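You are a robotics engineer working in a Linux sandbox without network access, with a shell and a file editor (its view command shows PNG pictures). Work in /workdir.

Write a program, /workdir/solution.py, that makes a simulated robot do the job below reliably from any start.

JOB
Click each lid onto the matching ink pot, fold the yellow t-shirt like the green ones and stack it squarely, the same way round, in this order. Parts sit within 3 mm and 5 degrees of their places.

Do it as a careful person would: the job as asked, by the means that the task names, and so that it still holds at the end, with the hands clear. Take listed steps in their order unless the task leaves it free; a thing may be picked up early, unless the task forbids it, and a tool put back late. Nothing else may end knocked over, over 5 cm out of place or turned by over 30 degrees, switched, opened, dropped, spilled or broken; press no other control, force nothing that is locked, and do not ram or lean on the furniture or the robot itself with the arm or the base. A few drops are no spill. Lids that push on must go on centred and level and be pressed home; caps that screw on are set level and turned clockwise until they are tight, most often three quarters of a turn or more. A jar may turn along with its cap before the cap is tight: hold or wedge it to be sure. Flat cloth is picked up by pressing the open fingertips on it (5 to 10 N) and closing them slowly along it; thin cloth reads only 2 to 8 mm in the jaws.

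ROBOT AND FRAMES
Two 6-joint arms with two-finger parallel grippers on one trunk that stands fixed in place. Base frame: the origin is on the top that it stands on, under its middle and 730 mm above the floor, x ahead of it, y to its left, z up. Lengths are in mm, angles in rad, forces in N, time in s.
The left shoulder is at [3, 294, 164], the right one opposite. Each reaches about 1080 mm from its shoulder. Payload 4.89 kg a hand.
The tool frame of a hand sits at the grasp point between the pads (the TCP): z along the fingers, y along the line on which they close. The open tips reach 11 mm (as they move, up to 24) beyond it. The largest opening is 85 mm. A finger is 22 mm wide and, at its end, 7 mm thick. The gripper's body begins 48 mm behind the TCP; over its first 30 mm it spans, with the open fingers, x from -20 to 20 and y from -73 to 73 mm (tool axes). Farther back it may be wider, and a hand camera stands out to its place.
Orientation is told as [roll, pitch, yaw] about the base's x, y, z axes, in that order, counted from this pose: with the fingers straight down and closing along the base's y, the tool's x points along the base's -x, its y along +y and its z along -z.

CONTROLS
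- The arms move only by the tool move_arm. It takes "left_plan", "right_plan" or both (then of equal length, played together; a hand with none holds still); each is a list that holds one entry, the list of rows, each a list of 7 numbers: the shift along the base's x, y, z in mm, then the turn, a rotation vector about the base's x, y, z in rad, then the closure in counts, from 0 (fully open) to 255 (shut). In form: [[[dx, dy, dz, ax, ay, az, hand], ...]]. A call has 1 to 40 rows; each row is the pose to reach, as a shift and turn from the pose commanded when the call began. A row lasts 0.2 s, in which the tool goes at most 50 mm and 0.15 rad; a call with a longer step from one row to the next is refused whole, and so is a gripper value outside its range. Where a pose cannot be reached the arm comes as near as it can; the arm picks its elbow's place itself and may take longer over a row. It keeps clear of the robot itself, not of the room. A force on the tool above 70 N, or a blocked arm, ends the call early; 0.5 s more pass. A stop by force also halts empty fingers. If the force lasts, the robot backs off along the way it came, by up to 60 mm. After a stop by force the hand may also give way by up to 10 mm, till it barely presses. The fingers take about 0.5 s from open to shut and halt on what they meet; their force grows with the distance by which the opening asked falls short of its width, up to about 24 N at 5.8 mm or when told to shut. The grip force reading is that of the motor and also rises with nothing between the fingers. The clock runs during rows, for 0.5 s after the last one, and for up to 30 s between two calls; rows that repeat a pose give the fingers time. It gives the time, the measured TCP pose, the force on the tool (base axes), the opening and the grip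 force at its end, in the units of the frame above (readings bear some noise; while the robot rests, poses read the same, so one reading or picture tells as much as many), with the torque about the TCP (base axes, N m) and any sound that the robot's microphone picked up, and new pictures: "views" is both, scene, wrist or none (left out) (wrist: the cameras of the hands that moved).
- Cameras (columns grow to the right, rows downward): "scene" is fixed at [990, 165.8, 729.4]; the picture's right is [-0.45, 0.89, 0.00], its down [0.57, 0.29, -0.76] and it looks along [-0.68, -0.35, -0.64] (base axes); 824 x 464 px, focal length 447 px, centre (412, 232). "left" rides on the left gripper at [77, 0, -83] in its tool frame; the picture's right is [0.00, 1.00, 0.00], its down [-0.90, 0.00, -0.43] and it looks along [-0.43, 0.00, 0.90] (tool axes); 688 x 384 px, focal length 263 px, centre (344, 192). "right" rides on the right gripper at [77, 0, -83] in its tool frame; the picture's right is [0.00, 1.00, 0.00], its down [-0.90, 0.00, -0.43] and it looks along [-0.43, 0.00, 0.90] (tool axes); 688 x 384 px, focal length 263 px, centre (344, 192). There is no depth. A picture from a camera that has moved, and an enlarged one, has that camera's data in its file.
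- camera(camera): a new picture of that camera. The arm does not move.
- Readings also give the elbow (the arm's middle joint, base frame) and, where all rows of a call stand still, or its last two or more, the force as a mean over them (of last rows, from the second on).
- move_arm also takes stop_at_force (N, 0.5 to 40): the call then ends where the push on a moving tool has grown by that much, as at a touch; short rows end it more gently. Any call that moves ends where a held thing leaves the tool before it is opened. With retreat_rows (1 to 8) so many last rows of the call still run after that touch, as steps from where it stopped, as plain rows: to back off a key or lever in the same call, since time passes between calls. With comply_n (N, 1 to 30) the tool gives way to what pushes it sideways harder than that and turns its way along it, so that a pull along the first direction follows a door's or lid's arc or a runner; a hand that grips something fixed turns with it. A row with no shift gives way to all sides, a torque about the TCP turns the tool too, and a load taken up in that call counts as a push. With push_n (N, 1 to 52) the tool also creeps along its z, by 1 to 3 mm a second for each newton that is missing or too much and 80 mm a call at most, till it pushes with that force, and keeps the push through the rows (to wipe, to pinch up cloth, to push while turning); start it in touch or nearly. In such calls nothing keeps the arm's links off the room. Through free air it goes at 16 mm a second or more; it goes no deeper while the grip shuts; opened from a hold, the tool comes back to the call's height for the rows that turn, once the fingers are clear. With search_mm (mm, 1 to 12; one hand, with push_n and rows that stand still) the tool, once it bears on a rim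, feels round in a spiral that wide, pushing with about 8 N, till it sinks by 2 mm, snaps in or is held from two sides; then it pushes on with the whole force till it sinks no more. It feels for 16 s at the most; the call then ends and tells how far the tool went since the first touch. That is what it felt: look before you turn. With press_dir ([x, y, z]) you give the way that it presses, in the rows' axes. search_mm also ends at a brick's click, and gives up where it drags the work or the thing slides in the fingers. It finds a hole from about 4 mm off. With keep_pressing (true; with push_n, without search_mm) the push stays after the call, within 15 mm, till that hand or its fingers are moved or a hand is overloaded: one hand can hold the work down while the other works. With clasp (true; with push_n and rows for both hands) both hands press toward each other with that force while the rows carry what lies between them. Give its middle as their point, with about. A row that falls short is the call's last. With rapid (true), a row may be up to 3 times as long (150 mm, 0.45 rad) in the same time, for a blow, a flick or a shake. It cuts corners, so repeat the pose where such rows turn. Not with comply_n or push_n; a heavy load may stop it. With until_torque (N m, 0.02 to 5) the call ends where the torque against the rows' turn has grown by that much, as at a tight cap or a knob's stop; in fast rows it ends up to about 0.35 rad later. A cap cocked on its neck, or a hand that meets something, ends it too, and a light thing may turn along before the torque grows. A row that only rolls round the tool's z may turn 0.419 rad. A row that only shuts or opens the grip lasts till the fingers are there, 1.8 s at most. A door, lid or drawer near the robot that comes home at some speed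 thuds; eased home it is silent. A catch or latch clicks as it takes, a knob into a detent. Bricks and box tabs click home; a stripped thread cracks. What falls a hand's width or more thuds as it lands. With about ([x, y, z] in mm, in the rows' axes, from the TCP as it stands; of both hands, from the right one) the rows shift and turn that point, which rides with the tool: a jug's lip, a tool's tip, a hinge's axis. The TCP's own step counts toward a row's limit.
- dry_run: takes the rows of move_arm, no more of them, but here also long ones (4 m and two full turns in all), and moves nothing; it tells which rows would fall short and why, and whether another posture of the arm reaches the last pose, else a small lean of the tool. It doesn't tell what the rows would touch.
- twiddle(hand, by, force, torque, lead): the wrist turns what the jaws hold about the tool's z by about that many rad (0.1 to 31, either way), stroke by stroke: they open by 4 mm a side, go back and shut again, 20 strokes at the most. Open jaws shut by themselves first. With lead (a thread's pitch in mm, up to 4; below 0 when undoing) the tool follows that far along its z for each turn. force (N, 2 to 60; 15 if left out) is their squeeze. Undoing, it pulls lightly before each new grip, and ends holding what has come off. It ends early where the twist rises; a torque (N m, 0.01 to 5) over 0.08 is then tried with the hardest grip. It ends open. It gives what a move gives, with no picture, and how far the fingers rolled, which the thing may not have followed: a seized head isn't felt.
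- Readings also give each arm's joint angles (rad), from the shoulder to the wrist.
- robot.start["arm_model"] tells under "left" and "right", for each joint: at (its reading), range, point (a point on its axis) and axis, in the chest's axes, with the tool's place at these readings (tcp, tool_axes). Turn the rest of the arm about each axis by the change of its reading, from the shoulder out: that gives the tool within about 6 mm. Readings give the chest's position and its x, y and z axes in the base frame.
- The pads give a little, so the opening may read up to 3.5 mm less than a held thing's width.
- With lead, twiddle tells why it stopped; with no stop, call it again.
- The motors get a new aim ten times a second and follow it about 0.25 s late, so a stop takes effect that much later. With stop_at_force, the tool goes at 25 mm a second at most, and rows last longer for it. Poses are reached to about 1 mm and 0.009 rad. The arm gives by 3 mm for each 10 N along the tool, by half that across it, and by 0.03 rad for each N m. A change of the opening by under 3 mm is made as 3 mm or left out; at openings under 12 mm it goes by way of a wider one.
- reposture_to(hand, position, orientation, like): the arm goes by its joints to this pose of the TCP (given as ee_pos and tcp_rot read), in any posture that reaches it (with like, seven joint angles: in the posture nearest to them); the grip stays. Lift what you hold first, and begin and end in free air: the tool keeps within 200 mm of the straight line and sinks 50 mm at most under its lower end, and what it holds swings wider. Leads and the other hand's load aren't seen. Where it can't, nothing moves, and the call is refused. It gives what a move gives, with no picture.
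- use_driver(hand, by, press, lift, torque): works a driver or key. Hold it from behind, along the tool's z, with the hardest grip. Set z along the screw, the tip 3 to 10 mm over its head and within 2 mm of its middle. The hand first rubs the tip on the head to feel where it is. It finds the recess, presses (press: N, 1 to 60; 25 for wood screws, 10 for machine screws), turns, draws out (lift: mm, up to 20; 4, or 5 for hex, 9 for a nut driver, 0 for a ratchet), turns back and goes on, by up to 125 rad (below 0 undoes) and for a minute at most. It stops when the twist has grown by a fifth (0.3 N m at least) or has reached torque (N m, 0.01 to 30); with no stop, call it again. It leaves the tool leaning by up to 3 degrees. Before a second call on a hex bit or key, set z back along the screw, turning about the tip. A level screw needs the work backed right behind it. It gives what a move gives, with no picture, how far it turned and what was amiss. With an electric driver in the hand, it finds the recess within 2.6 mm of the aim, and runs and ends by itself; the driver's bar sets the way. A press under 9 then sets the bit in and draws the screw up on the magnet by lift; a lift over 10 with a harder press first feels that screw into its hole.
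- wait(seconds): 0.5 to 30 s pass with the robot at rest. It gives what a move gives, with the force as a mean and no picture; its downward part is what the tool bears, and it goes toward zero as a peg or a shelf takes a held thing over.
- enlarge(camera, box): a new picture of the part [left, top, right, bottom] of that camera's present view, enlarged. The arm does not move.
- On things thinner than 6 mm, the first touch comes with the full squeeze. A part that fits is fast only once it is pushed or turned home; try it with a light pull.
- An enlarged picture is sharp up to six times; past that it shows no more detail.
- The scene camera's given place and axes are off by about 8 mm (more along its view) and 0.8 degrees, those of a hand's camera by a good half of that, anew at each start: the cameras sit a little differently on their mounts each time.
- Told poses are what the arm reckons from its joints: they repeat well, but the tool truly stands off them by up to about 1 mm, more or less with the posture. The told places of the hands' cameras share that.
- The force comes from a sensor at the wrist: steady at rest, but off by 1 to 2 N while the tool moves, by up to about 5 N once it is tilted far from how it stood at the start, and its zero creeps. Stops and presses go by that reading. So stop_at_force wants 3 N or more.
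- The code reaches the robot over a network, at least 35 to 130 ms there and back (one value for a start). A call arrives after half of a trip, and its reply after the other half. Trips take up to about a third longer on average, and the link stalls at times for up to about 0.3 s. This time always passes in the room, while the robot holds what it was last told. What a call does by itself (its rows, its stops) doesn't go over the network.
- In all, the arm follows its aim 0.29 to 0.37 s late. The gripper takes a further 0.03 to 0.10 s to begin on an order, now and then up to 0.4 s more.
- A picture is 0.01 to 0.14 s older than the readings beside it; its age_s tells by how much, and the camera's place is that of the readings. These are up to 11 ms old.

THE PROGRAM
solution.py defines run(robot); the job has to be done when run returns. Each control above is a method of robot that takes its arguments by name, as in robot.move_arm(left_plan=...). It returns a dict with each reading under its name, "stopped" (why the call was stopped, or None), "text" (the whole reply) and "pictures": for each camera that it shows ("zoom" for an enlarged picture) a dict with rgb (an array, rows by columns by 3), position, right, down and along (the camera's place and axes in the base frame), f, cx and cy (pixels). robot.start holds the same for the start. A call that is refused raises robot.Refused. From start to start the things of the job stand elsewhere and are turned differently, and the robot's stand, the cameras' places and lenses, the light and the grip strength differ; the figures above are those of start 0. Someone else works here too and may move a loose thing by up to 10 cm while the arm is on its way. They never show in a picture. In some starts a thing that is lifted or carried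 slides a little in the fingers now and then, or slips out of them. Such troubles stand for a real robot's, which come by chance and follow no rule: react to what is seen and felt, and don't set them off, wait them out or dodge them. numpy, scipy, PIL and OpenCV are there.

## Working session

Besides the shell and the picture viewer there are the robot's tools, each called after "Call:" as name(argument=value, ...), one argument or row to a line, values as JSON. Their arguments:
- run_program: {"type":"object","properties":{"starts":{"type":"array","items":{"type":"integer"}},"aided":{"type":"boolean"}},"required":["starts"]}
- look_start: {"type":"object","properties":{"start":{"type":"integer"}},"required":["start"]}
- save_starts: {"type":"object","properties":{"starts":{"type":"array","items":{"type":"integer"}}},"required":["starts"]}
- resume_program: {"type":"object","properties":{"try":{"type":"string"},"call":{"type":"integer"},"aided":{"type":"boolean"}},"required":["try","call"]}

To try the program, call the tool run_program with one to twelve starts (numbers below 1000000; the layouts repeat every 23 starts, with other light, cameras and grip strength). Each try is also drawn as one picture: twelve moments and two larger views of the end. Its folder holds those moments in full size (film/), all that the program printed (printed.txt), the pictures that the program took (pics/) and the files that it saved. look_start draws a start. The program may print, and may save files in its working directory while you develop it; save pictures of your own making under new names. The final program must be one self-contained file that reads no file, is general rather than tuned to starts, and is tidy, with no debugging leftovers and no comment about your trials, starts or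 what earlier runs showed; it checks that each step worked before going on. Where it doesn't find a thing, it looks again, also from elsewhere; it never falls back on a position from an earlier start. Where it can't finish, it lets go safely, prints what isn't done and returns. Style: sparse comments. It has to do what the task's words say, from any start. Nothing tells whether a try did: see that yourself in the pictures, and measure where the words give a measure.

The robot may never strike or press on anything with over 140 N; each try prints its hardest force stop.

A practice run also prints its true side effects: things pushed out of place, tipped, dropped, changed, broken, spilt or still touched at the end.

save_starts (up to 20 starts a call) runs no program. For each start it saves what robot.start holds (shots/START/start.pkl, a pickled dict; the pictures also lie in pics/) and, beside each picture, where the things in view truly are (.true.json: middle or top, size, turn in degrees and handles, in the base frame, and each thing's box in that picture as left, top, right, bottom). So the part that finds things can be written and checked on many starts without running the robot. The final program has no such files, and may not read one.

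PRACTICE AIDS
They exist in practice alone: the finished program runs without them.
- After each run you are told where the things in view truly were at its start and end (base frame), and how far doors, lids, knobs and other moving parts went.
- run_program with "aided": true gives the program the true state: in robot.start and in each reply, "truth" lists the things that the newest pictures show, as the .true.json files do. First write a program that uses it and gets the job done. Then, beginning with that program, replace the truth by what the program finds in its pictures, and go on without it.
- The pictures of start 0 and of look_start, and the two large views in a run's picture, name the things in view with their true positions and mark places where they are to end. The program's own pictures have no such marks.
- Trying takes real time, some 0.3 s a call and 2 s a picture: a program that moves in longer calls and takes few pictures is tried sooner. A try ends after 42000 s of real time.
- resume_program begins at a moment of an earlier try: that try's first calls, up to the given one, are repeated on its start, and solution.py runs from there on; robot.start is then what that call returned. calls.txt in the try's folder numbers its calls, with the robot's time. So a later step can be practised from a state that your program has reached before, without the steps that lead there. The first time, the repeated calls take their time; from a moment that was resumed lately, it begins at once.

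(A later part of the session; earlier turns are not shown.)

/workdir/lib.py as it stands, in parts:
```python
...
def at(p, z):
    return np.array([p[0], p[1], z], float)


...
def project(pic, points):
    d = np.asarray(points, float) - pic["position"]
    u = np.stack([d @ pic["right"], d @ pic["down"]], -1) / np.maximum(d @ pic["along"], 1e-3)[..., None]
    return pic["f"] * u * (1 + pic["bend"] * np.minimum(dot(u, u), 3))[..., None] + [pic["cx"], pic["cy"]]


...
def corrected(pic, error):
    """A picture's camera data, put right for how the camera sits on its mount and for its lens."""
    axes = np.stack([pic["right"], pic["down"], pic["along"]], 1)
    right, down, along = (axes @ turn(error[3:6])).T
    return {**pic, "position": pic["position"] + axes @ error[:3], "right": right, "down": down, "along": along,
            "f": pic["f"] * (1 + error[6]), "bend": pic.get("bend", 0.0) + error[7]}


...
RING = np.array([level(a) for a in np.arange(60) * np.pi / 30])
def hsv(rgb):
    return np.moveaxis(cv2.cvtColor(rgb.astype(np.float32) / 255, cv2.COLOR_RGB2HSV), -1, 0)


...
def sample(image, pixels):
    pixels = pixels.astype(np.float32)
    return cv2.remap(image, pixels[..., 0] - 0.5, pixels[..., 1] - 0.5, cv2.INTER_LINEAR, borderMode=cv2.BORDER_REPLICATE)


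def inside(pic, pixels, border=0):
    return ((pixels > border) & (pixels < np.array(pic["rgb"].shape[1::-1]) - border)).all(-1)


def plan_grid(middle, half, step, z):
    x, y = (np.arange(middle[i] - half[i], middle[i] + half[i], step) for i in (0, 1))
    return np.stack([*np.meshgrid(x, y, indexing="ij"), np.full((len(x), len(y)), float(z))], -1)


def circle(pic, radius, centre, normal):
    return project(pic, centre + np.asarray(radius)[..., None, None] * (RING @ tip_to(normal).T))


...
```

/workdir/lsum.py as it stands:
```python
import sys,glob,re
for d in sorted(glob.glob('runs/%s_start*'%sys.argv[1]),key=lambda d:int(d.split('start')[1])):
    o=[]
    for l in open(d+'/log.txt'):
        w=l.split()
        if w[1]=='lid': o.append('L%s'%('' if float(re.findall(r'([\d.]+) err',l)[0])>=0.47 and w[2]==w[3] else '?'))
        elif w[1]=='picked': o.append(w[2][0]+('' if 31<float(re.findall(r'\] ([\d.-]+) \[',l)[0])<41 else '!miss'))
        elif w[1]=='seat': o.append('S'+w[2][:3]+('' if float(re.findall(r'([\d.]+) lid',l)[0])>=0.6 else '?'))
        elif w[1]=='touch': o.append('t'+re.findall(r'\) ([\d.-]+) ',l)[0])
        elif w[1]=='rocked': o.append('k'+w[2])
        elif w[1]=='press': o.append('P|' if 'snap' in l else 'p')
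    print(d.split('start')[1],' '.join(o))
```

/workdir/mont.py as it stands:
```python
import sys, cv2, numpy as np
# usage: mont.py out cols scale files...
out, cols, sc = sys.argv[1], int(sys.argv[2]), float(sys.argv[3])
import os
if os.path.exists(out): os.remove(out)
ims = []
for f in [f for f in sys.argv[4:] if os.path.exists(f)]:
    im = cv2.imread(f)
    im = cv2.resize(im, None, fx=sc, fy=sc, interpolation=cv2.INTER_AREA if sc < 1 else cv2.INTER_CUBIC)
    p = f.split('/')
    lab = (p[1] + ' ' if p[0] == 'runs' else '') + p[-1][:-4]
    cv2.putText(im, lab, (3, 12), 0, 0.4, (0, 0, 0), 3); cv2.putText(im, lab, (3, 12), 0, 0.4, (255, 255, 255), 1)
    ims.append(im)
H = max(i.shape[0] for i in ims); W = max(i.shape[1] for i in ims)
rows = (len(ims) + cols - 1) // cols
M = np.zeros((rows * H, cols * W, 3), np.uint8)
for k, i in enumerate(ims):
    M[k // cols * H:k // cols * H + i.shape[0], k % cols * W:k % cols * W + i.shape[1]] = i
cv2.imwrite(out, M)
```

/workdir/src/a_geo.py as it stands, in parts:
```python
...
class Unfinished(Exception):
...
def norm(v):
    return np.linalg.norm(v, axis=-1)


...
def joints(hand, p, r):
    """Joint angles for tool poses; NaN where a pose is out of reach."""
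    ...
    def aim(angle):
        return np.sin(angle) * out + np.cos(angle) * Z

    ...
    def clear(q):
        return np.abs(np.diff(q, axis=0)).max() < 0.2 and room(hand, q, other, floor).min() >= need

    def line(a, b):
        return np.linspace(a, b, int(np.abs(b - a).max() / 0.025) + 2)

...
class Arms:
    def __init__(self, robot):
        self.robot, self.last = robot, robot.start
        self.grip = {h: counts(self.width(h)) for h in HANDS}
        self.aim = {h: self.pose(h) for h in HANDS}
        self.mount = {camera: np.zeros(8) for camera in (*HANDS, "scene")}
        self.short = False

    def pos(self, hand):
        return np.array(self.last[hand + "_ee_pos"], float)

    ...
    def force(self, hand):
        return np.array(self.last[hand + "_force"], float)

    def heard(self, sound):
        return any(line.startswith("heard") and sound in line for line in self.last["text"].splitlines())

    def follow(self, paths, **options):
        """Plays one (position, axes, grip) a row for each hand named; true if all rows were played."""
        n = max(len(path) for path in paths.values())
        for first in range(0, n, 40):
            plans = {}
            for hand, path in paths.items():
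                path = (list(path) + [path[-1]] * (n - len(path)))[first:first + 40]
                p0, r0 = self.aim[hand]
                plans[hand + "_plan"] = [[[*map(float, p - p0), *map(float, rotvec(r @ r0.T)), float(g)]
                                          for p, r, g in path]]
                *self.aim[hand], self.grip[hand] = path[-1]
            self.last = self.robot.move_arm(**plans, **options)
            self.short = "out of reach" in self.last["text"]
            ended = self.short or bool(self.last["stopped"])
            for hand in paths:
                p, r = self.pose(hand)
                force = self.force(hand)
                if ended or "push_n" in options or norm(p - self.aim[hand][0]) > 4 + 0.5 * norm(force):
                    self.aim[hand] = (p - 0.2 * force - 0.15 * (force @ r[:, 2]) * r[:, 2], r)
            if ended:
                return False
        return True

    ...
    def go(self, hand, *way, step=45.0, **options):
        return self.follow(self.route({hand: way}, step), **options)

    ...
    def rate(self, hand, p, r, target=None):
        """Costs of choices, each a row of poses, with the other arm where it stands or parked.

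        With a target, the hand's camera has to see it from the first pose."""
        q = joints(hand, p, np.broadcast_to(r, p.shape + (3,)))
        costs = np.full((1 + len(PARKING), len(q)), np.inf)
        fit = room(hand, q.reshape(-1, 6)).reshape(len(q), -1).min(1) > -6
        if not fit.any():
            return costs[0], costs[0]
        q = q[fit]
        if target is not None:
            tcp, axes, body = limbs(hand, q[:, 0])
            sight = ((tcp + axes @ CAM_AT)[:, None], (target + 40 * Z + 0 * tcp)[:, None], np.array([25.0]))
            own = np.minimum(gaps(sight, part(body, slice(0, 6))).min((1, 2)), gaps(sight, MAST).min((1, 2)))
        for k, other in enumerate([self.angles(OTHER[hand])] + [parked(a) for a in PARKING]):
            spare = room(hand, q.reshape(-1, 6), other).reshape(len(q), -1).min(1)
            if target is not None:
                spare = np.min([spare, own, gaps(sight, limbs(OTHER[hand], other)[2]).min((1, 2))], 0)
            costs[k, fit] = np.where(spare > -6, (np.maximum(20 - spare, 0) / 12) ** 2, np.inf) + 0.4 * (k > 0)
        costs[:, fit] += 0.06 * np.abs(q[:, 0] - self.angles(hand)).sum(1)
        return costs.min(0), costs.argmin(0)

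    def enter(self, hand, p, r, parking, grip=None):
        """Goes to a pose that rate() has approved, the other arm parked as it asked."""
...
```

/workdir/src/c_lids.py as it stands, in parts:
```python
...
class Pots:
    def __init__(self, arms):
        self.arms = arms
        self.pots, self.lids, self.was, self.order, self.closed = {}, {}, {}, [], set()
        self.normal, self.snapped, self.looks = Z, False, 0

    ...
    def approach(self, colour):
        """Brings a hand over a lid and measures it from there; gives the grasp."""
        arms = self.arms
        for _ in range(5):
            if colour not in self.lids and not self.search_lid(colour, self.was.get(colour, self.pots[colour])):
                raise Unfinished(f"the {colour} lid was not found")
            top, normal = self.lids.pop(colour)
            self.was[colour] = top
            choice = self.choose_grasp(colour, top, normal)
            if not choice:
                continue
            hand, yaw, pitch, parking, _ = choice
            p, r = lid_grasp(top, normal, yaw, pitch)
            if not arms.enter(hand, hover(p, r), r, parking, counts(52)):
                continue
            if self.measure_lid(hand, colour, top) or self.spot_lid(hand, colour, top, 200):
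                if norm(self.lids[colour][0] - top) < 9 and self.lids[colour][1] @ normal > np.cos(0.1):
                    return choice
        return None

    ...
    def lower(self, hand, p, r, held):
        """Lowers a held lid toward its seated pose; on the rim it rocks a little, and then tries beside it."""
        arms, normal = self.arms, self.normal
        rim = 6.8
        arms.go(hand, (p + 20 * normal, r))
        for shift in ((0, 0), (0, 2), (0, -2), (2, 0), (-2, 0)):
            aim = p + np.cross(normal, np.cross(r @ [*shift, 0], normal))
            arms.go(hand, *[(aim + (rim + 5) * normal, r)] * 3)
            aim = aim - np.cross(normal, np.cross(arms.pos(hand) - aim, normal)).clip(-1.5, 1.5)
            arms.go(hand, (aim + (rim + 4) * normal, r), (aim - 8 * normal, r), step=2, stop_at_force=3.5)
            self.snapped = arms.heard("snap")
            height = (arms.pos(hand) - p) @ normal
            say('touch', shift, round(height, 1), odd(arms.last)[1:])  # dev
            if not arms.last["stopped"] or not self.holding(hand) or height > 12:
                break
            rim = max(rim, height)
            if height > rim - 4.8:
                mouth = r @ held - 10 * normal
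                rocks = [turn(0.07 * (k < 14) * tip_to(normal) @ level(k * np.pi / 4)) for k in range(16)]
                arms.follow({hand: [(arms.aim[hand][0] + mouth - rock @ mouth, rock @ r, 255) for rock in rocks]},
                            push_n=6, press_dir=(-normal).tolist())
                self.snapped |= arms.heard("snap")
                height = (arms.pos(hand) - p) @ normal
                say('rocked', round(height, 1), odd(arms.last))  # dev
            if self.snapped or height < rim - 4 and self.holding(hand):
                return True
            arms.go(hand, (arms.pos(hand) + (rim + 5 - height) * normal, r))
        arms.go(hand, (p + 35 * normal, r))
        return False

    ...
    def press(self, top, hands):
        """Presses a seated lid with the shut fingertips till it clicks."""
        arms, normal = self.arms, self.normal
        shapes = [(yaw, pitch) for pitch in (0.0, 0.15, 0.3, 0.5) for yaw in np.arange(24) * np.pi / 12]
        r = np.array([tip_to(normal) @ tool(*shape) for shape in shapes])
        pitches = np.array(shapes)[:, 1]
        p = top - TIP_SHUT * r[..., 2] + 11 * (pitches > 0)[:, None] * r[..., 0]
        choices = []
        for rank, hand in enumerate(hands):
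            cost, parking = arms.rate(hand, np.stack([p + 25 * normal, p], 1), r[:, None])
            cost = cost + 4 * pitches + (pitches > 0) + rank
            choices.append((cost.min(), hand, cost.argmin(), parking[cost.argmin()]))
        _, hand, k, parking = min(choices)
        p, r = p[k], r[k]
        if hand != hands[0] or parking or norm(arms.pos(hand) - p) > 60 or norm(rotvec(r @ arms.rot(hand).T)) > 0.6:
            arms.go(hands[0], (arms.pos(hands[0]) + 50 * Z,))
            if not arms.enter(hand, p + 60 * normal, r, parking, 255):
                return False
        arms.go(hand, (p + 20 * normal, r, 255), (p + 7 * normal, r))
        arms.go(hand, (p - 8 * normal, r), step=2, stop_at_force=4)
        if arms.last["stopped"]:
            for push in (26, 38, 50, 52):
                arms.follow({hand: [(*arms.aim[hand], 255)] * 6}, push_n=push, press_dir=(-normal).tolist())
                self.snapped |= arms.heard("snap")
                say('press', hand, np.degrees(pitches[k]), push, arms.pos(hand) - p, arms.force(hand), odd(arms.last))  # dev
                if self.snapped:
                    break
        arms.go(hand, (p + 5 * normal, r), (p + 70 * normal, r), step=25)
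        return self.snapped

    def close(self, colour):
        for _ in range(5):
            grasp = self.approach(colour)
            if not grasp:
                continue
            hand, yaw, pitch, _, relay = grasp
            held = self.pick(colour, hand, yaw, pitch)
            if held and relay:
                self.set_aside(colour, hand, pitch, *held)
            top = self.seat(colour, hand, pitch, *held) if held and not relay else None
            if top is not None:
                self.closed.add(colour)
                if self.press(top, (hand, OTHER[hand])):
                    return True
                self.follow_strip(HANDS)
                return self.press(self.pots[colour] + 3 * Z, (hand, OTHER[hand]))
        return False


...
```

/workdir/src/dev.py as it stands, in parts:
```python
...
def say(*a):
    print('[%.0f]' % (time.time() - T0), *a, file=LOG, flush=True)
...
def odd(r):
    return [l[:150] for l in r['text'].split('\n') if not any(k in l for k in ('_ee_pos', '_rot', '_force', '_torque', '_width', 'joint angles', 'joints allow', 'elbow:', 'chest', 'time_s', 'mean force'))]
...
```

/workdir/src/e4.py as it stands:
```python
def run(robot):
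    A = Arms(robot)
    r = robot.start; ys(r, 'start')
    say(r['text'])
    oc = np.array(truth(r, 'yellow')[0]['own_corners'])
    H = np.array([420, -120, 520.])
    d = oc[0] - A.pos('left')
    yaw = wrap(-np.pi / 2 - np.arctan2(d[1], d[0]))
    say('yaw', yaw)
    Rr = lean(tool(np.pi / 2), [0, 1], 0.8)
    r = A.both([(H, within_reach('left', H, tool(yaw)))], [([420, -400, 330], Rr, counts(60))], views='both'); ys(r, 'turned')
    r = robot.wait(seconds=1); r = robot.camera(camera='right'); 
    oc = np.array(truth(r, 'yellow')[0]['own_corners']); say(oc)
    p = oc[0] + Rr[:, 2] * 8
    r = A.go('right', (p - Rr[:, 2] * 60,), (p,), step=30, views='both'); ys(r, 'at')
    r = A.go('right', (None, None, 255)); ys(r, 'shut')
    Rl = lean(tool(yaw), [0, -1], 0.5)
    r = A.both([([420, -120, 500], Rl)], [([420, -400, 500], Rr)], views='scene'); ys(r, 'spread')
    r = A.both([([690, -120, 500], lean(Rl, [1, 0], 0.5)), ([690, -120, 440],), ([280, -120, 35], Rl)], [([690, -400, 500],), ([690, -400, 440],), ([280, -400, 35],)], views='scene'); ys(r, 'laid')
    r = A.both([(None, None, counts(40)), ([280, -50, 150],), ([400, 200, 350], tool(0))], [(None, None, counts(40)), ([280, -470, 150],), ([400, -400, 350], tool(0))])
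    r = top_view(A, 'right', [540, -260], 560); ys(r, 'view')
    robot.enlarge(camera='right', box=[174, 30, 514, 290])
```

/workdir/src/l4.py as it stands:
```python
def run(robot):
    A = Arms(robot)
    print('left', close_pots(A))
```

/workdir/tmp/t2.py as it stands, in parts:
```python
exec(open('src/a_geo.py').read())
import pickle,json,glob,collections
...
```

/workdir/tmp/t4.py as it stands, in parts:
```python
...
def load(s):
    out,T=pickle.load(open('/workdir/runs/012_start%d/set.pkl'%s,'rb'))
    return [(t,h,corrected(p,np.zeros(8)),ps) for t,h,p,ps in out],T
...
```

View /workdir/tmp/m.png

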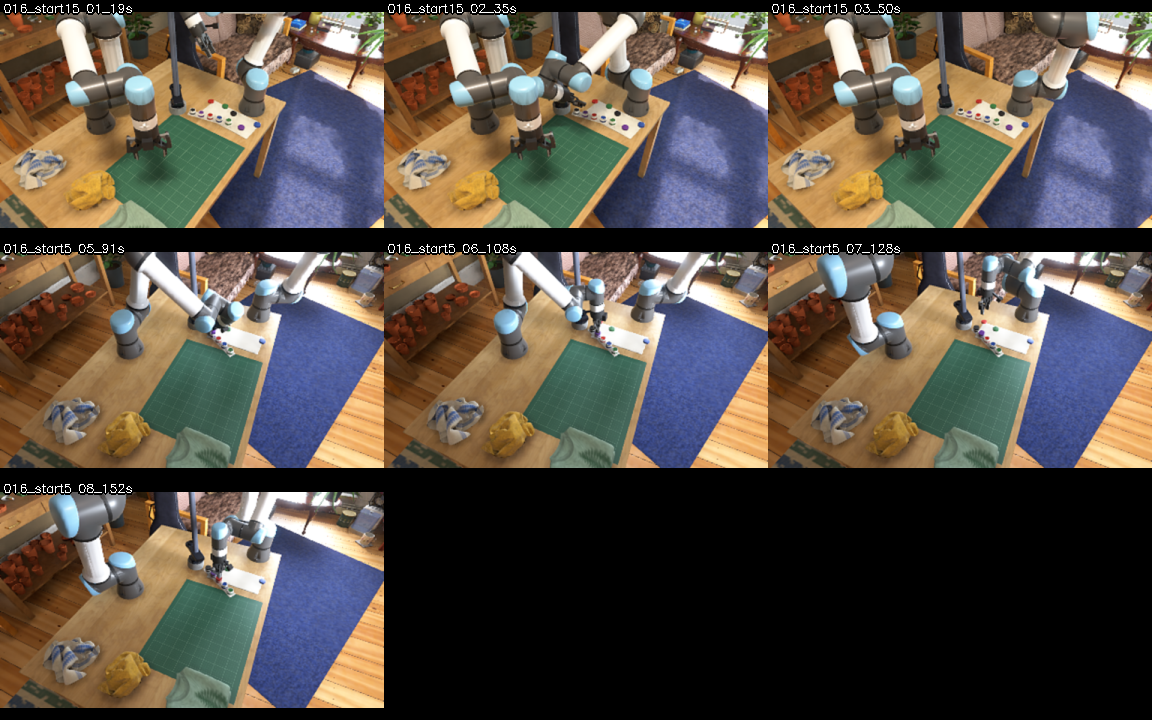

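```bash
cd /workdir; python - <<'E'
s=open('src/a_geo.py').read()
s=s.replace("""        self.short = False

""","""        self.short, self.refused, self.sounds = False, [], []

""",1)
s=s.replace('''    def heard(self, sound):
        return any(line.startswith("heard") and sound in line for line in self.last["text"].splitlines())
''','''    def heard(self, sound):
        return any(sound in line for line in self.sounds)
''')
s=s.replace('''            ended = self.short or bool(self.last["stopped"])
            for hand in paths:
''','''            self.sounds += [line for line in self.last["text"].splitlines() if line.startswith("heard")]
            ended = self.short or bool(self.last["stopped"])
            for hand in paths:
                if f"{hand} hand out of reach" in self.last["text"]:
                    self.refused.append((hand, np.nan_to_num(joints(hand, *self.aim[hand]))))
''')
s=s.replace('''        costs[:, fit] += 0.06 * np.abs(q[:, 0] - self.angles(hand)).sum(1)
''','''        costs[:, fit] += 0.06 * np.abs(q[:, 0] - self.angles(hand)).sum(1)
        for angles in (angles for which, angles in self.refused if which == hand):
            costs[:, fit] += 5 * np.exp(-(norm(q - angles).min(1) / 0.25) ** 2)
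''')
open('src/a_geo.py','w').write(s)
s=open('src/c_lids.py').read()
s=s.replace("""        self.normal, self.snapped, self.looks = Z, False, 0""","""        self.normal, self.looks = Z, 0""")
s=s.replace("""            self.snapped = arms.heard("snap")
""","").replace("""                self.snapped |= arms.heard("snap")
                height""","                height").replace("if self.snapped or height < rim - 4","if arms.heard(\"snap\") or height < rim - 4")
a=s.index('        if arms.last["stopped"]:\n            for push'); b=s.index('    def close(self')
s=s[:a]+'''        for push in (28, 42, 52, 60, 66) if arms.last["stopped"] else ():
            if push <= 52:
                arms.follow({hand: [(*arms.aim[hand], 255)] * 6}, push_n=push, press_dir=(-normal).tolist())
            else:
                deeper = arms.aim[hand][0] - 0.3 * (push - arms.force(hand) @ normal) * normal
                arms.go(hand, *[(deeper, r)] * 3, step=1)
            say('press', hand, np.degrees(pitches[k]), push, arms.pos(hand) - p, arms.force(hand), odd(arms.last))  # dev
            if arms.heard("snap"):
                break
        arms.go(hand, (p + 5 * normal, r), (p + 70 * normal, r), step=25)
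        return arms.heard("snap")

'''+s[b:]
s=s.replace("""            hand, yaw, pitch, _, relay = grasp
""","""            hand, yaw, pitch, _, relay = grasp
""").replace('''        arms = self.arms
        for attempt in range(3):
            yaws''','''        arms = self.arms
        arms.sounds.clear()
        for attempt in range(3):
            yaws''')
s=s.replace("        for _ in range(5):\n            grasp = self.approach","        for _ in range(7):\n            grasp = self.approach")
open('src/c_lids.py','w').write(s)
E
cat src/a_geo.py src/b_ink.py src/c_lids.py src/dev.py src/l4.py > solution.py; cat src/e6.py src/e7.py | head -100; cat old/core.py | grep -n "def " 
```

```text
def run(robot):
    A = Arms(robot); s = start_no()
    r = robot.start
    oc, neck = own(r); c = np.array(truth(r, 'yellow')[0]['centre'])
    e = unit(oc[2] - oc[3]); n = np.cross(Z, e)
    lobe3 = s in (2, 4, 1, 12, 7, 6)
    p = c + (e * -101 + n * -11 if lobe3 else e * 76 + n * -13)
    X = 430
    PARK = {'left': ([420, 250, 380], tool(0), 0), 'right': ([420, -520, 380], tool(0), 0)}
    shot(A, 'v0', c - [30, 0, 0], 380, {'left': [PARK['left']]})
    R = closing('right', p, n)
    r = pinch(A, {'right': (p, R)}, 50, 6); ys(r, 'lobe')
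    if lobe3:
        r = A.go('right', ([p[0] + 40, p[1], 250],), ([c[0] + 20, -560, 560],), ([X, -70, 560],), ([X, -70, 500],), ([X, -400, 130],), (None, None, 0), ([X, -420, 260],))
    else:
        r = A.go('right', ([p[0], p[1], 250],), ([c[0] + 20, -560, 560],), ([X, -400, 560],), ([X, -400, 500],), ([X, -70, 130],), (None, None, 0), ([X, -60, 260],))
    ys(r, 'laid')
    r = shot(A, 'v1', [X, -240])
    oc, neck = own(r); m = np.array(truth(r, 'yellow')[0]['centre'])
    hold, catch, k = ('left', 'right', 1) if lobe3 else ('right', 'left', 0)
    sg = -1 if lobe3 else 1
    d = unit((m - oc[k]) * [1, 1, 0]); p = oc[k] + 18 * d
    if lobe3: A.go('right', PARK['right'])
    R = closing(hold, p, np.cross(Z, d))
    r = pinch(A, {hold: (p, R)}, 45); ys(r, 'corner')
    H = np.array([370, -90, 550.]) if lobe3 else np.array([420, -330, 550.])
    RC = lean(tool(-np.pi / 2 if lobe3 else np.pi / 2), [0, -sg], 1.15)
    if not lobe3: RC = lean(tool(np.pi / 2), [0, -1], 1.15)
    C = H + [60, sg * 290, -220]
    r = A.follow(A.route({hold: [((A.pos(hold) + H) / 2,), (H,)], catch: [(A.pos(catch) + [0, 0, 1], RC), (C, RC)]}), views='both'); ys(r, 'hang')
    y0 = rpy(R)[2]
    w = H[:2] - BASES[hold][:2]; sgn = -np.sign(wrap(y0 - yaw_of(w)))
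    data = []
    for i in range(5):
        if i: r = A.go(hold, (H, tool(y0 + sgn * i * np.pi / 4)), spin=0.27)
        r2 = robot.camera(camera=catch); ys(r if i else r2 and r, 'turn')
        data.append((r2['pictures'][catch], truth(r2, 'yellow'), A.pos(hold), A.rot(hold)))
        snap('h%d' % i, r2, catch)
    keep('hang', data)
    oc, neck = own(r2)
    y1 = rpy(A.rot(hold))[2] + wrap(sg * np.pi / 2 - yaw_of(oc[1 - k] - H))
    y1 = yaw_of(w) + wrap(y1 - yaw_of(w)); y1 = np.clip(y1, yaw_of(w) - 2.7, yaw_of(w) + 2.7)
    yn = rpy(A.rot(hold))[2]; yn = yaw_of(w) + wrap(yn - yaw_of(w))
    RG = lean(tool(-np.pi / 2 if lobe3 else np.pi / 2), [0, -sg], 0.8)
    r = A.follow(A.route({hold: [(H, tool((yn + y1) / 2)), (H, tool(y1))], catch: [(H + [0, sg * 200, -200], RG, counts(60))]})); 
    r = robot.camera(camera=catch); snap('h5', r, catch); oc, neck = own(r); say('fin', oc[1 - k] - H)
    p = oc[1 - k] + RG[:, 2] * 4
    r = A.go(catch, (p - RG[:, 2] * 50,), (p,), step=30, views='wrist'); snap('h6', r, catch)
    r = A.go(catch, (None, None, 255)); ys(r, 'caught')
    RH = lean(tool(y1), [0, sg], 0.6)
    RS = {hold: RH, catch: RG}; Y = -240
    def pair(x, z, half, tilt=0):
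        return {h: ([x, Y + (half if h == 'left' else -half), z], lean(RS[h], [1, 0], tilt if h == 'left' else 0)) for h in HANDS}
    def way(*ps): return {h: [q[h] for q in ps] for h in HANDS}
    r = A.follow(A.route(way(pair(400, 480, 130))))
    r = A.follow(A.route(way(pair(400, 480, 175)), step=5), stop_at_force=3.5, views='scene'); ys(r, 'taut'); snap('s1', r, 'scene')
    half = (A.pos('left')[1] - A.pos('right')[1]) / 2 - 2
    if s in (1, 12, 13, 19):
        P = A.route(way(pair(400, 480, half)))
        for dz in (60, -20, 60, -20, 0, 0):
            for h in HANDS: P[h].append((np.array(pair(400, 480 + dz, half)[h][0]), RS[h], 255))
        r = A.follow(P, rapid=True, views='scene'); ys(r, 'shake'); snap('s2', r, 'scene')
    r = A.follow(A.route(way(pair(640, 470, half, .3), pair(640, 410, half, .3), pair(260, 40, half)))); ys(r, 'laid')
    r = A.follow(A.route({h: [(None, None, counts(25)), (None, None, counts(25)), (A.pos(h) - RS[h][:, 2] * 80,), PARK[h]] for h in HANDS}))
    r = shot(A, 'v2', [460, -240])
    oc, neck = own(r)
    r = top_view(A, 'right', neck - [10, 0, 0], 220); snap('n1', r, 'right')

def run(robot):
    A = Arms(robot); rng = np.random.default_rng(start_no()); out = []
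    for hand, other, sg in (('right', 'left', 1), ('left', 'right', -1)):
        A.follow(A.route({other: [([450, sg * 500, 400], tool(0)), ([150, sg * 900, 400], tool(sg * 1.0))], hand: [([500, -sg * 300, 350], tool(0))]}))
        p0, r0 = A.pos(hand), A.rot(hand)
        n = 0
        while n < 700:
            kind = rng.random()
            if kind < .55: p = np.array([rng.uniform(100, 400), -sg * rng.uniform(50, 700), rng.choice([25, 25, rng.uniform(20, 400)])])
            else: p = np.array([rng.uniform(-80, 450), -sg * rng.uniform(-500, 250), rng.choice([25, 25, rng.uniform(20, 400)])])
            w = p - BASES[hand]; a = rng.uniform(-np.pi, np.pi)
            r = lean(tool(yaw_of(w) + rng.uniform(-2, 2)), [np.cos(a), np.sin(a)], rng.choice([0, rng.uniform(0, 1), rng.uniform(0, 1)]))
            if not reachable(hand, p, r, 0.1): continue
            n += 1
            mid = np.array([max(p[0] + 150, 450), p[1] * .7 + p0[1] * .3, max(p[2], 150)])
            rows = [[*map(float, q - p0), *map(float, rotvec(rr @ r0.T)), 0.0] for q, rr in ((mid, r), (p, r))]
            try: t = robot.dry_run(**{hand + '_plan': [rows]})['text']
            except robot.Refused as e: t = 'REF ' + str(e)
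            out.append((hand, p, r, mid, t))
    keep('dry', out)
11:def unit(v):
16:def wrap(a, period=2 * np.pi):
20:def turn(v):
24:def rotvec(m):
28:def tool(yaw=0.0, pitch=0.0, roll=0.0):
32:def rpy(m):
36:def counts(width):
41:    def __init__(self, robot):
46:    def take(self, reply):
50:    def pos(self, hand):
53:    def rot(self, hand):
57:    def width(self, hand):
60:    def force(self, hand):
63:    def follow(self, paths, **options):
79:    def route(self, goals, step=45.0, spin=0.14):
98:    def go(self, hand, *way, step=45.0, spin=0.14, **options):
101:    def both(self, left, right, step=45.0, spin=0.14, **options):
104:    def look(self, camera):
```

Call:
run_program(
  starts=[15,5],
)

```text
start 15: the program ran to its end; ended at 274 s after 145 calls; force stops 0; side effects: none; picture: runs/017_start15/film.png
truly, at the start (base frame, mm): ink pot strip middle [112.0, 166.0, 21.0], turned 147.0 degrees; green pot lid middle [27.0, 272.0, 11.0], turned 141.0 degrees; blue pot lid middle [205.0, 402.0, 11.0], turned 142.0 degrees; red pot lid middle [-32.0, 202.0, 9.0], turned 62.0 degrees; purple pot lid middle [212.0, 312.0, 11.0], turned 51.0 degrees; black pot lid middle [96.0, 303.0, 11.0], turned 131.0 degrees; yellow t-shirt middle [479.0, -420.0, 33.0], its own corners (two of the hem, then the upper outer ends) [[442.0, -453.0, 1.0], [477.0, -398.0, 1.0], [507.0, -338.0, 1.0], [480.0, -495.0, 1.0]], the middle of its top edge [498.0, -381.0, 39.0], 18% lying open; folded green t-shirt middle [684.0, -250.0, 31.0], turned 136.0 degrees; folded green t-shirt middle [687.0, -251.0, 10.0], turned 133.0 degrees
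truly, at the end (base frame, mm): ink pot strip middle [115.0, 168.0, 21.0], turned 146.0 degrees; green pot lid middle [173.0, 255.0, 33.0], turned 158.0 degrees; blue pot lid middle [144.0, 211.0, 33.0], turned 68.0 degrees; red pot lid middle [115.0, 168.0, 33.0], turned 71.0 degrees; purple pot lid middle [86.0, 125.0, 33.0], turned 167.0 degrees; black pot lid middle [57.0, 82.0, 33.0], turned -113.0 degrees; yellow t-shirt middle [479.0, -420.0, 33.0], its own corners (two of the hem, then the upper outer ends) [[442.0, -453.0, 1.0], [477.0, -398.0, 1.0], [507.0, -338.0, 1.0], [480.0, -495.0, 1.0]], the middle of its top edge [498.0, -381.0, 39.0], 18% lying open; inking mat middle [124.0, 272.0, 3.0], turned 131.0 degrees
left []

start 5: the program ran to its end; ended at 199 s after 112 calls; force stops 0; side effects: none; picture: runs/017_start5/film.png
truly, at the start (base frame, mm): ink pot strip middle [185.0, 65.0, 21.0], turned 101.0 degrees; green pot lid middle [116.0, 165.0, 11.0], turned 132.0 degrees; blue pot lid middle [282.0, 303.0, 11.0], turned -77.0 degrees; red pot lid middle [25.0, 129.0, 9.0], turned 70.0 degrees; purple pot lid middle [204.0, 292.0, 11.0], turned 81.0 degrees; black pot lid middle [162.0, 207.0, 11.0], turned 132.0 degrees; yellow t-shirt middle [544.0, -538.0, 33.0], its own corners (two of the hem, then the upper outer ends) [[512.0, -577.0, 1.0], [538.0, -517.0, 1.0], [558.0, -452.0, 1.0], [557.0, -612.0, 1.0]], the middle of its top edge [556.0, -496.0, 40.0], 18% lying open; folded green t-shirt middle [735.0, -296.0, 31.0], turned 135.0 degrees; folded green t-shirt middle [738.0, -296.0, 10.0], turned 132.0 degrees
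truly, at the end (base frame, mm): ink pot strip middle [188.0, 66.0, 21.0], turned 104.0 degrees; green pot lid middle [289.0, 90.0, 29.0], turned 130.0 degrees; blue pot lid middle [239.0, 78.0, 31.0], turned -95.0 degrees; red pot lid middle [189.0, 65.0, 33.0], turned 68.0 degrees; purple pot lid middle [138.0, 53.0, 35.0], turned 153.0 degrees; black pot lid middle [88.0, 40.0, 37.0], turned 126.0 degrees; yellow t-shirt middle [544.0, -538.0, 33.0], its own corners (two of the hem, then the upper outer ends) [[512.0, -577.0, 1.0], [538.0, -517.0, 1.0], [558.0, -452.0, 1.0], [557.0, -612.0, 1.0]], the middle of its top edge [556.0, -496.0, 40.0], 18% lying open; inking mat middle [191.0, 177.0, 3.0], turned 132.0 degrees
left []
```

```bash
cd /workdir; python lsum.py 017; grep press runs/017_start5/log.txt | cut -c1-120
```

```text
5 L r Sbla t1.1 P| L r Spur t0.5 P| L L l Sred t2.8 k2.0 P| L l Sblu t2.6 k0.5 p p P| L l Sgre t3.0 k1.9 P|
15 L r!miss L r!miss L r Sbla t-0.7 P| L r Spur t5.3 k-0.5 P| L L l Sred t9.8 k1.0 P| L l Sblu t0.4 P| L l Sgre t0.5 P|
[89] press right 0.0 28 [-0.9  0.5 -5.5] [ -6.1 -11.8  26. ] ['heard: snap']
[131] press right 0.0 28 [ 0.3  0.7 -2.2] [ 1.3 -8.3 27.9] ['heard: snap']
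[193] press left 0.0 28 [ 0.9 -1.2 -2. ] [-1.3  3.1 29.3] ['heard: snap']
[246] press left 0.0 28 [-0.2 -0.7 -0.2] [-5.6  2.7 27.1] []
[250] press left 0.0 42 [ 0.4 -0.5 -0.9] [-7.1  2.1 40.6] []
[253] press left 0.0 52 [ 1.1 -1.1 -0.9] [-6.2  3.6 50.9] ['heard: snap']
[297] press left 0.0 28 [ 0.3  1.5 -1.7] [-5.6  3.2 29.4] ['heard: snap']
```

```bash
cd /workdir
cat old/vis.py; ls runs/007_start2 runs/006_start2 runs/008_start2 runs/005_start2 | tr '\n' ' '
```

```text
def project(pic, points):
    d = np.asarray(points, float) - pic["position"]
    z = np.maximum(d @ pic["along"], 1e-6)
    return np.stack([pic["cx"] + pic["f"] * (d @ pic["right"]) / z, pic["cy"] + pic["f"] * (d @ pic["down"]) / z], -1)


def rays(pic, pixels):
    p = np.asarray(pixels, float)
    return (pic["along"] + (p[..., :1] - pic["cx"]) / pic["f"] * pic["right"]
            + (p[..., 1:] - pic["cy"]) / pic["f"] * pic["down"])


def on_plane(pic, pixels, z):
    d = rays(pic, pixels)
    return pic["position"] + d * (z - pic["position"][2]) / np.minimum(d[..., 2:], -1e-6)
runs/005_start2: calls.txt film film.png pics printed.txt solution.py  runs/006_start2: calls.txt film film.png pics printed.txt solution.py  runs/007_start2: calls.txt film film.png log.txt pics printed.txt s1.png s2.png s3.png solution.py v1.pkl v1.png  runs/008_start2: calls.txt film film.png h0.png h1.png h2.png h3.png h4.png h5.png h6.png hang.pkl log.txt n1.png pics printed.txt s1.png solution.py v0.pkl v0.png v1.pkl v1.png v2.pkl v2.png 
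```

```bash
cd /workdir; python mont.py tmp/m.png 3 0.75 runs/007_start2/v1.png runs/008_start2/v0.png runs/008_start*/v2.png runs/008_start2/n1.png; cat runs/007_start2/solution.py | sed -n '/^def run/,$p' | cut -c1-220
```

```text
def run(robot):
    A = Arms(robot)
    r = robot.start; ys(r, 'start')
    oc, neck = own(r)
    RL = lean(tool(np.pi / 2), [0, -1], 0.0); RR = tool(np.pi / 2)
    r = pinch(A, {'left': (oc[2][:2] + [-15, -12], RL), 'right': (np.array([490, -440]), tool(np.pi/2))}); ys(r, 'pinch')
    RL2 = lean(RL, [0, -1], 0.4); RR2 = lean(RR, [0, 1], 0.4)
    r = A.both([([520, -70, 250], RL2), ([400, -50, 440],)], [([480, -440, 250], RR2), ([400, -470, 440],)], views='scene'); ys(r, 'up'); snap('s1', r, 'scene')
    r = A.both([([400, -35, 440],)], [([400, -485, 440],)], views='scene'); ys(r, 'wide'); snap('s2', r, 'scene')
    r = A.both([([260, -35, 420],), ([260, -35, 340],), ([620, -35, 35],)], [([260, -485, 420],), ([260, -485, 340],), ([620, -485, 35],)], views='scene'); ys(r, 'laid'); snap('s3', r, 'scene')
    r = A.both([(None, None, counts(35)), (None, None, counts(35)), ([620, -20, 120],), ([450, 200, 350], tool(0))], [(None, None, counts(35)), (None, None, counts(35)), ([620, -500, 120],), ([550, -400, 350], tool(0))])
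    shot(A, 'v1', [480, -260])
```

View /workdir/tmp/m.png

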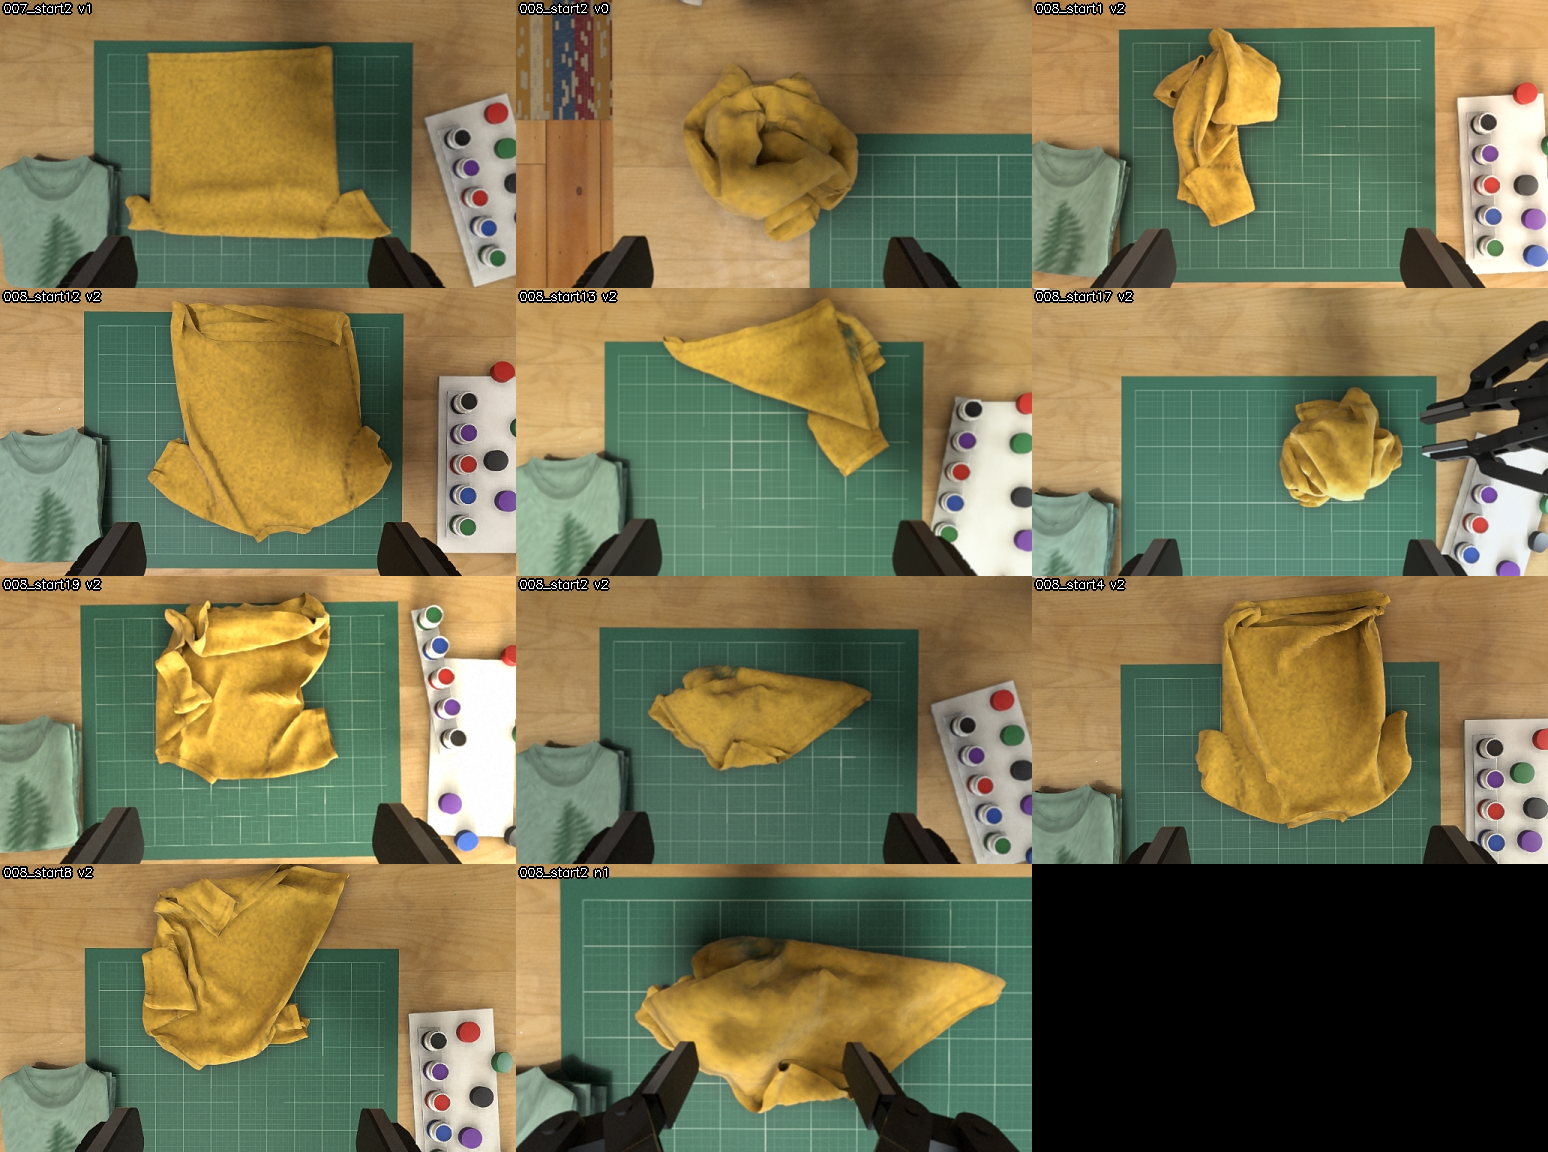

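```bash
cd /workdir/tmp; cat > c1.py <<'E'
import sys; sys.path.insert(0,'/workdir')
from lib import *
import pickle,json,glob
np.set_printoptions(precision=2,suppress=True,linewidth=200)
def shot(s):
    st=pickle.load(open('/workdir/shots/%d/start.pkl'%s,'rb')); T={}
    for f in glob.glob('/workdir/shots/%d/pics/*.true.json'%s):
        for t in json.load(open(f))['things']:
            if t['name'] not in T or t['centre'][2]>T[t['name']]['centre'][2]: T[t['name']]=t
    return {k:corrected({a:(np.array(b) if isinstance(b,list) else b) for a,b in p.items()},np.zeros(8)) for k,p in st['pictures'].items()},T
if __name__=='__main__':
  for s in range(26):
    P,T=shot(s); c=np.array(T['yellow t-shirt']['centre']); line=''
    for cam in ('right','scene'):
        pic=P[cam]; g=plan_grid(c,(35,35),3,70); px=project(pic,g)
        if not inside(pic,px).all(): line+=' '*76; continue
        h,sa,v=hsv(sample(pic['rgb'],px))
        ring=project(pic,at(c,0)+170*RING); ok=inside(pic,ring)
        H,S,V=hsv(sample(pic['rgb'],ring[None])); w=ok&(H[0]<50)&(H[0]>15)&(V[0]>.3)
        line+=' %s h%s s%s | wood h%s s%s'%(cam[0],np.percentile(h,[5,50,95]).round(0),np.percentile(sa,[5,50]),np.percentile(H[0][w],[50,90]).round(0) if w.any() else '',np.percentile(S[0][w],[50,90]) if w.any() else '')
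    print(s,line)
E
python c1.py
```

```text
0                                                                              s h[35. 43. 46.] s[0.57 0.61] | wood h[37. 44.] s[0.53 0.6 ]
1                                                                              s h[38. 40. 41.] s[0.62 0.68] | wood h[33. 38.] s[0.52 0.6 ]
2                                                                              s h[36. 39. 40.] s[0.63 0.71] | wood h[33. 33.] s[0.53 0.58]
3                                                                              s h[39. 42. 47.] s[0.58 0.62] | wood h[37. 40.] s[0.5  0.52]
4                                                                              s h[43. 44. 45.] s[0.59 0.67] | wood h[38. 43.] s[0.45 0.58]
5  r h[33. 38. 40.] s[0.63 0.69] | wood h[30. 32.] s[0.52 0.6 ] s h[34. 36. 40.] s[0.64 0.74] | wood h[32. 34.] s[0.51 0.56]
6                                                                              s h[36. 41. 43.] s[0.5  0.64] | wood h[36. 39.] s[0.43 0.49]
7                                                                              s h[40. 43. 44.] s[0.56 0.62] | wood h[38. 42.] s[0.43 0.63]
8                                                                              s h[38. 42. 45.] s[0.61 0.66] | wood h[35. 37.] s[0.49 0.54]
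9                                                                              s h[36. 39. 41.] s[0.59 0.69] | wood h[33. 35.] s[0.51 0.59]
10                                                                              s h[37. 40. 43.] s[0.63 0.68] | wood h[35. 37.] s[0.49 0.55]
11                                                                              s h[38. 41. 42.] s[0.59 0.67] | wood h[35. 36.] s[0.47 0.53]
12                                                                              s h[34. 41. 43.] s[0.47 0.64] | wood h[35. 39.] s[0.44 0.66]
13                                                                              s h[39. 43. 46.] s[0.53 0.65] | wood h[39. 47.] s[0.51 0.55]
14                                                                              s h[39. 43. 49.] s[0.46 0.65] | wood h[35. 35.] s[0.48 0.51]
15  r h[32. 38. 40.] s[0.59 0.69] | wood h[32. 33.] s[0.52 0.57] s h[35. 39. 41.] s[0.58 0.69] | wood h[34. 35.] s[0.57 0.6 ]
16  r h[36. 41. 55.] s[0.49 0.66] | wood h[34. 36.] s[0.48 0.56] s h[39. 42. 59.] s[0.45 0.66] | wood h[37. 43.] s[0.49 0.52]
17                                                                              s h[37. 40. 52.] s[0.44 0.64] | wood h[34. 37.] s[0.5  0.53]
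18                                                                              s h[37. 41. 43.] s[0.61 0.67] | wood h[34. 35.] s[0.52 0.56]
19                                                                              s h[42. 45. 47.] s[0.57 0.63] | wood h[36. 43.] s[0.5  0.64]
20                                                                              s h[40. 45. 48.] s[0.51 0.61] | wood h[40. 45.] s[0.41 0.5 ]
21                                                                              s h[39. 43. 44.] s[0.58 0.66] | wood h[37. 38.] s[0.47 0.51]
22                                                                              s h[40. 52. 60.] s[0.15 0.53] | wood h[37. 49.] s[0.47 0.52]
23                                                                              s h[39. 43. 50.] s[0.48 0.6 ] | wood h[35. 36.] s[0.52 0.56]
24                                                                              s h[44. 47. 48.] s[0.53 0.63] | wood h[39. 46.] s[0.48 0.62]
25                                                                              s h[36. 39. 40.] s[0.63 0.71] | wood h[32. 35.] s[0.52 0.57]
```

```bash
cd /workdir/tmp; cat > c2.py <<'E'
from c1 import *
def index(rgb):
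    r,g,b=np.moveaxis(np.log(cv2.GaussianBlur(rgb.astype(np.float32),None,1.0)+8),-1,0)
    return g-b-1.2*np.abs(r-g-0.15)
ims=[]
for f in sorted(glob.glob('/workdir/runs/008_start*/v0.png')):
    im=cv2.imread(f); y=index(im[...,::-1])
    ims.append(np.hstack([im[:,100:560],cv2.applyColorMap(np.clip(y*200,0,255).astype(np.uint8),cv2.COLORMAP_TURBO)[:,100:560]]))
    print(f[14:28],np.histogram(y,np.arange(0,1.5,.1))[0]//300)
for s in (5,15,16,13):
    P,T=shot(s); im=P['right' if s!=13 else 'scene']['rgb'][-384:,:,::-1]; y=index(im[...,::-1])
    ims.append(np.hstack([im[:,:460],cv2.applyColorMap(np.clip(y*200,0,255).astype(np.uint8),cv2.COLORMAP_TURBO)[:,:460]]))
cv2.imwrite('a.png',cv2.resize(np.vstack([np.hstack(ims[i:i+3]) for i in range(0,12,3)]),None,fx=.55,fy=.55,interpolation=cv2.INTER_AREA))
E
python c2.py
```

```text
008_start1/v0. [ 22  76 338 122  18  19  44  42   1   0   0   0   0   0]
008_start12/v0 [ 32  82 342 109  24  24  52  32   2   0   0   0   0   0]
008_start13/v0 [ 18  23  79 410  49  23  30  58  18   0   0   0   0   0]
008_start17/v0 [ 16  30 176 330  28  19  29  53   3   0   0   0   0   0]
008_start19/v0 [ 23  30 111 380  20  15  31  56  13   1   0   0   0   0]
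008_start2/v0. [ 15  29 211 294  20  21  45  47   1   0   0   0   0   0]
008_start4/v0. [ 13  49 222 276  24  18  40  51   4   1   0   0   0   0]
008_start8/v0. [ 14  34 183 308  23  19  34  55   4   0   0   0   0   0]
```

View /workdir/tmp/a.png

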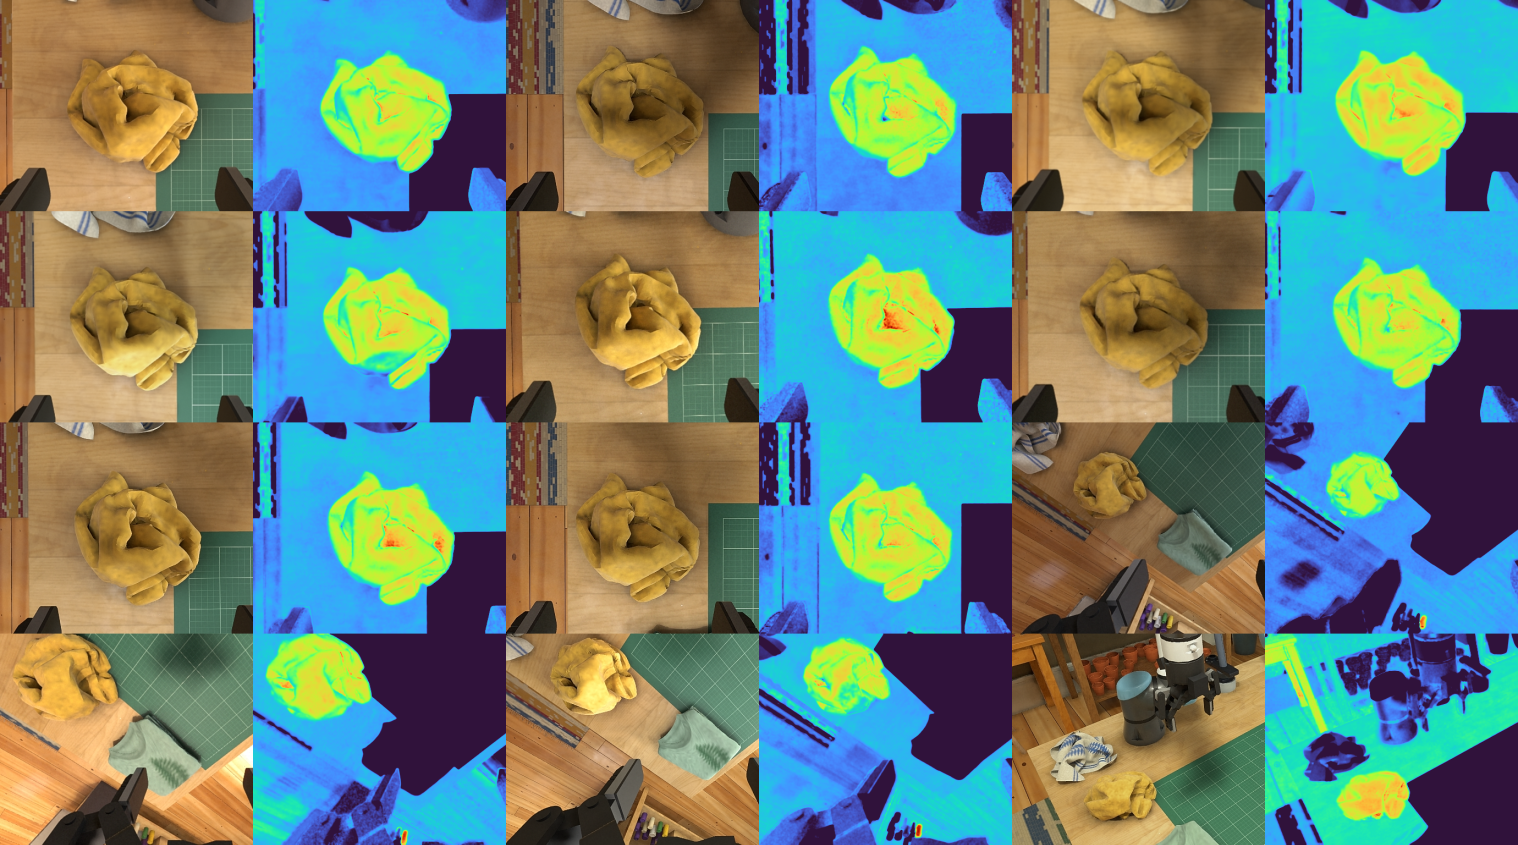

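```bash
cd /workdir/tmp; cat > c3.py <<'E'
from c1 import *
ims=[]
for s in (1,2,4,12,8,13,17,19):
    pic,T=pickle.load(open('/workdir/runs/008_start%d/v1.pkl'%s,'rb'))
    pic=corrected({a:(np.array(b) if isinstance(b,list) else b) for a,b in pic.items()},np.zeros(8))
    t=[x for x in (T if isinstance(T,list) else [T]) if 'yellow' in x['name']][0]
    im=pic['rgb'][...,::-1].copy()
    for k,c in enumerate(t['own_corners']):
        u=project(pic,c).astype(int); cv2.circle(im,tuple(u.tolist()),2,(0,0,255),-1); cv2.putText(im,str(k),tuple(u.tolist()),0,.5,(255,0,0),1)
    u=project(pic,t['centre']); ims.append(cv2.resize(cv2.getRectSubPix(im,(320,240),tuple(u.tolist())),None,fx=1.2,fy=1.2))
print(t)
cv2.imwrite('a.png',np.vstack([np.hstack(ims[:4]),np.hstack(ims[4:])]))
E
python c3.py
```

```text
{'name': 'yellow t-shirt', 'centre': [384.0, -180.0, 16.0], 'corners': [[463.0, -16.0, 14.0], [363.0, -16.0, 5.0], [322.0, -341.0, 22.0], [422.0, -340.0, 6.0]], 'top_z': 65.0, 'own_corners': [[412.0, -339.0, 2.0], [409.0, -271.0, 39.0], [468.0, -35.0, 17.0], [364.0, -311.0, 1.0]], 'lies_open': 0.31, 'neck': [416.0, -117.0, 2.0]}
```

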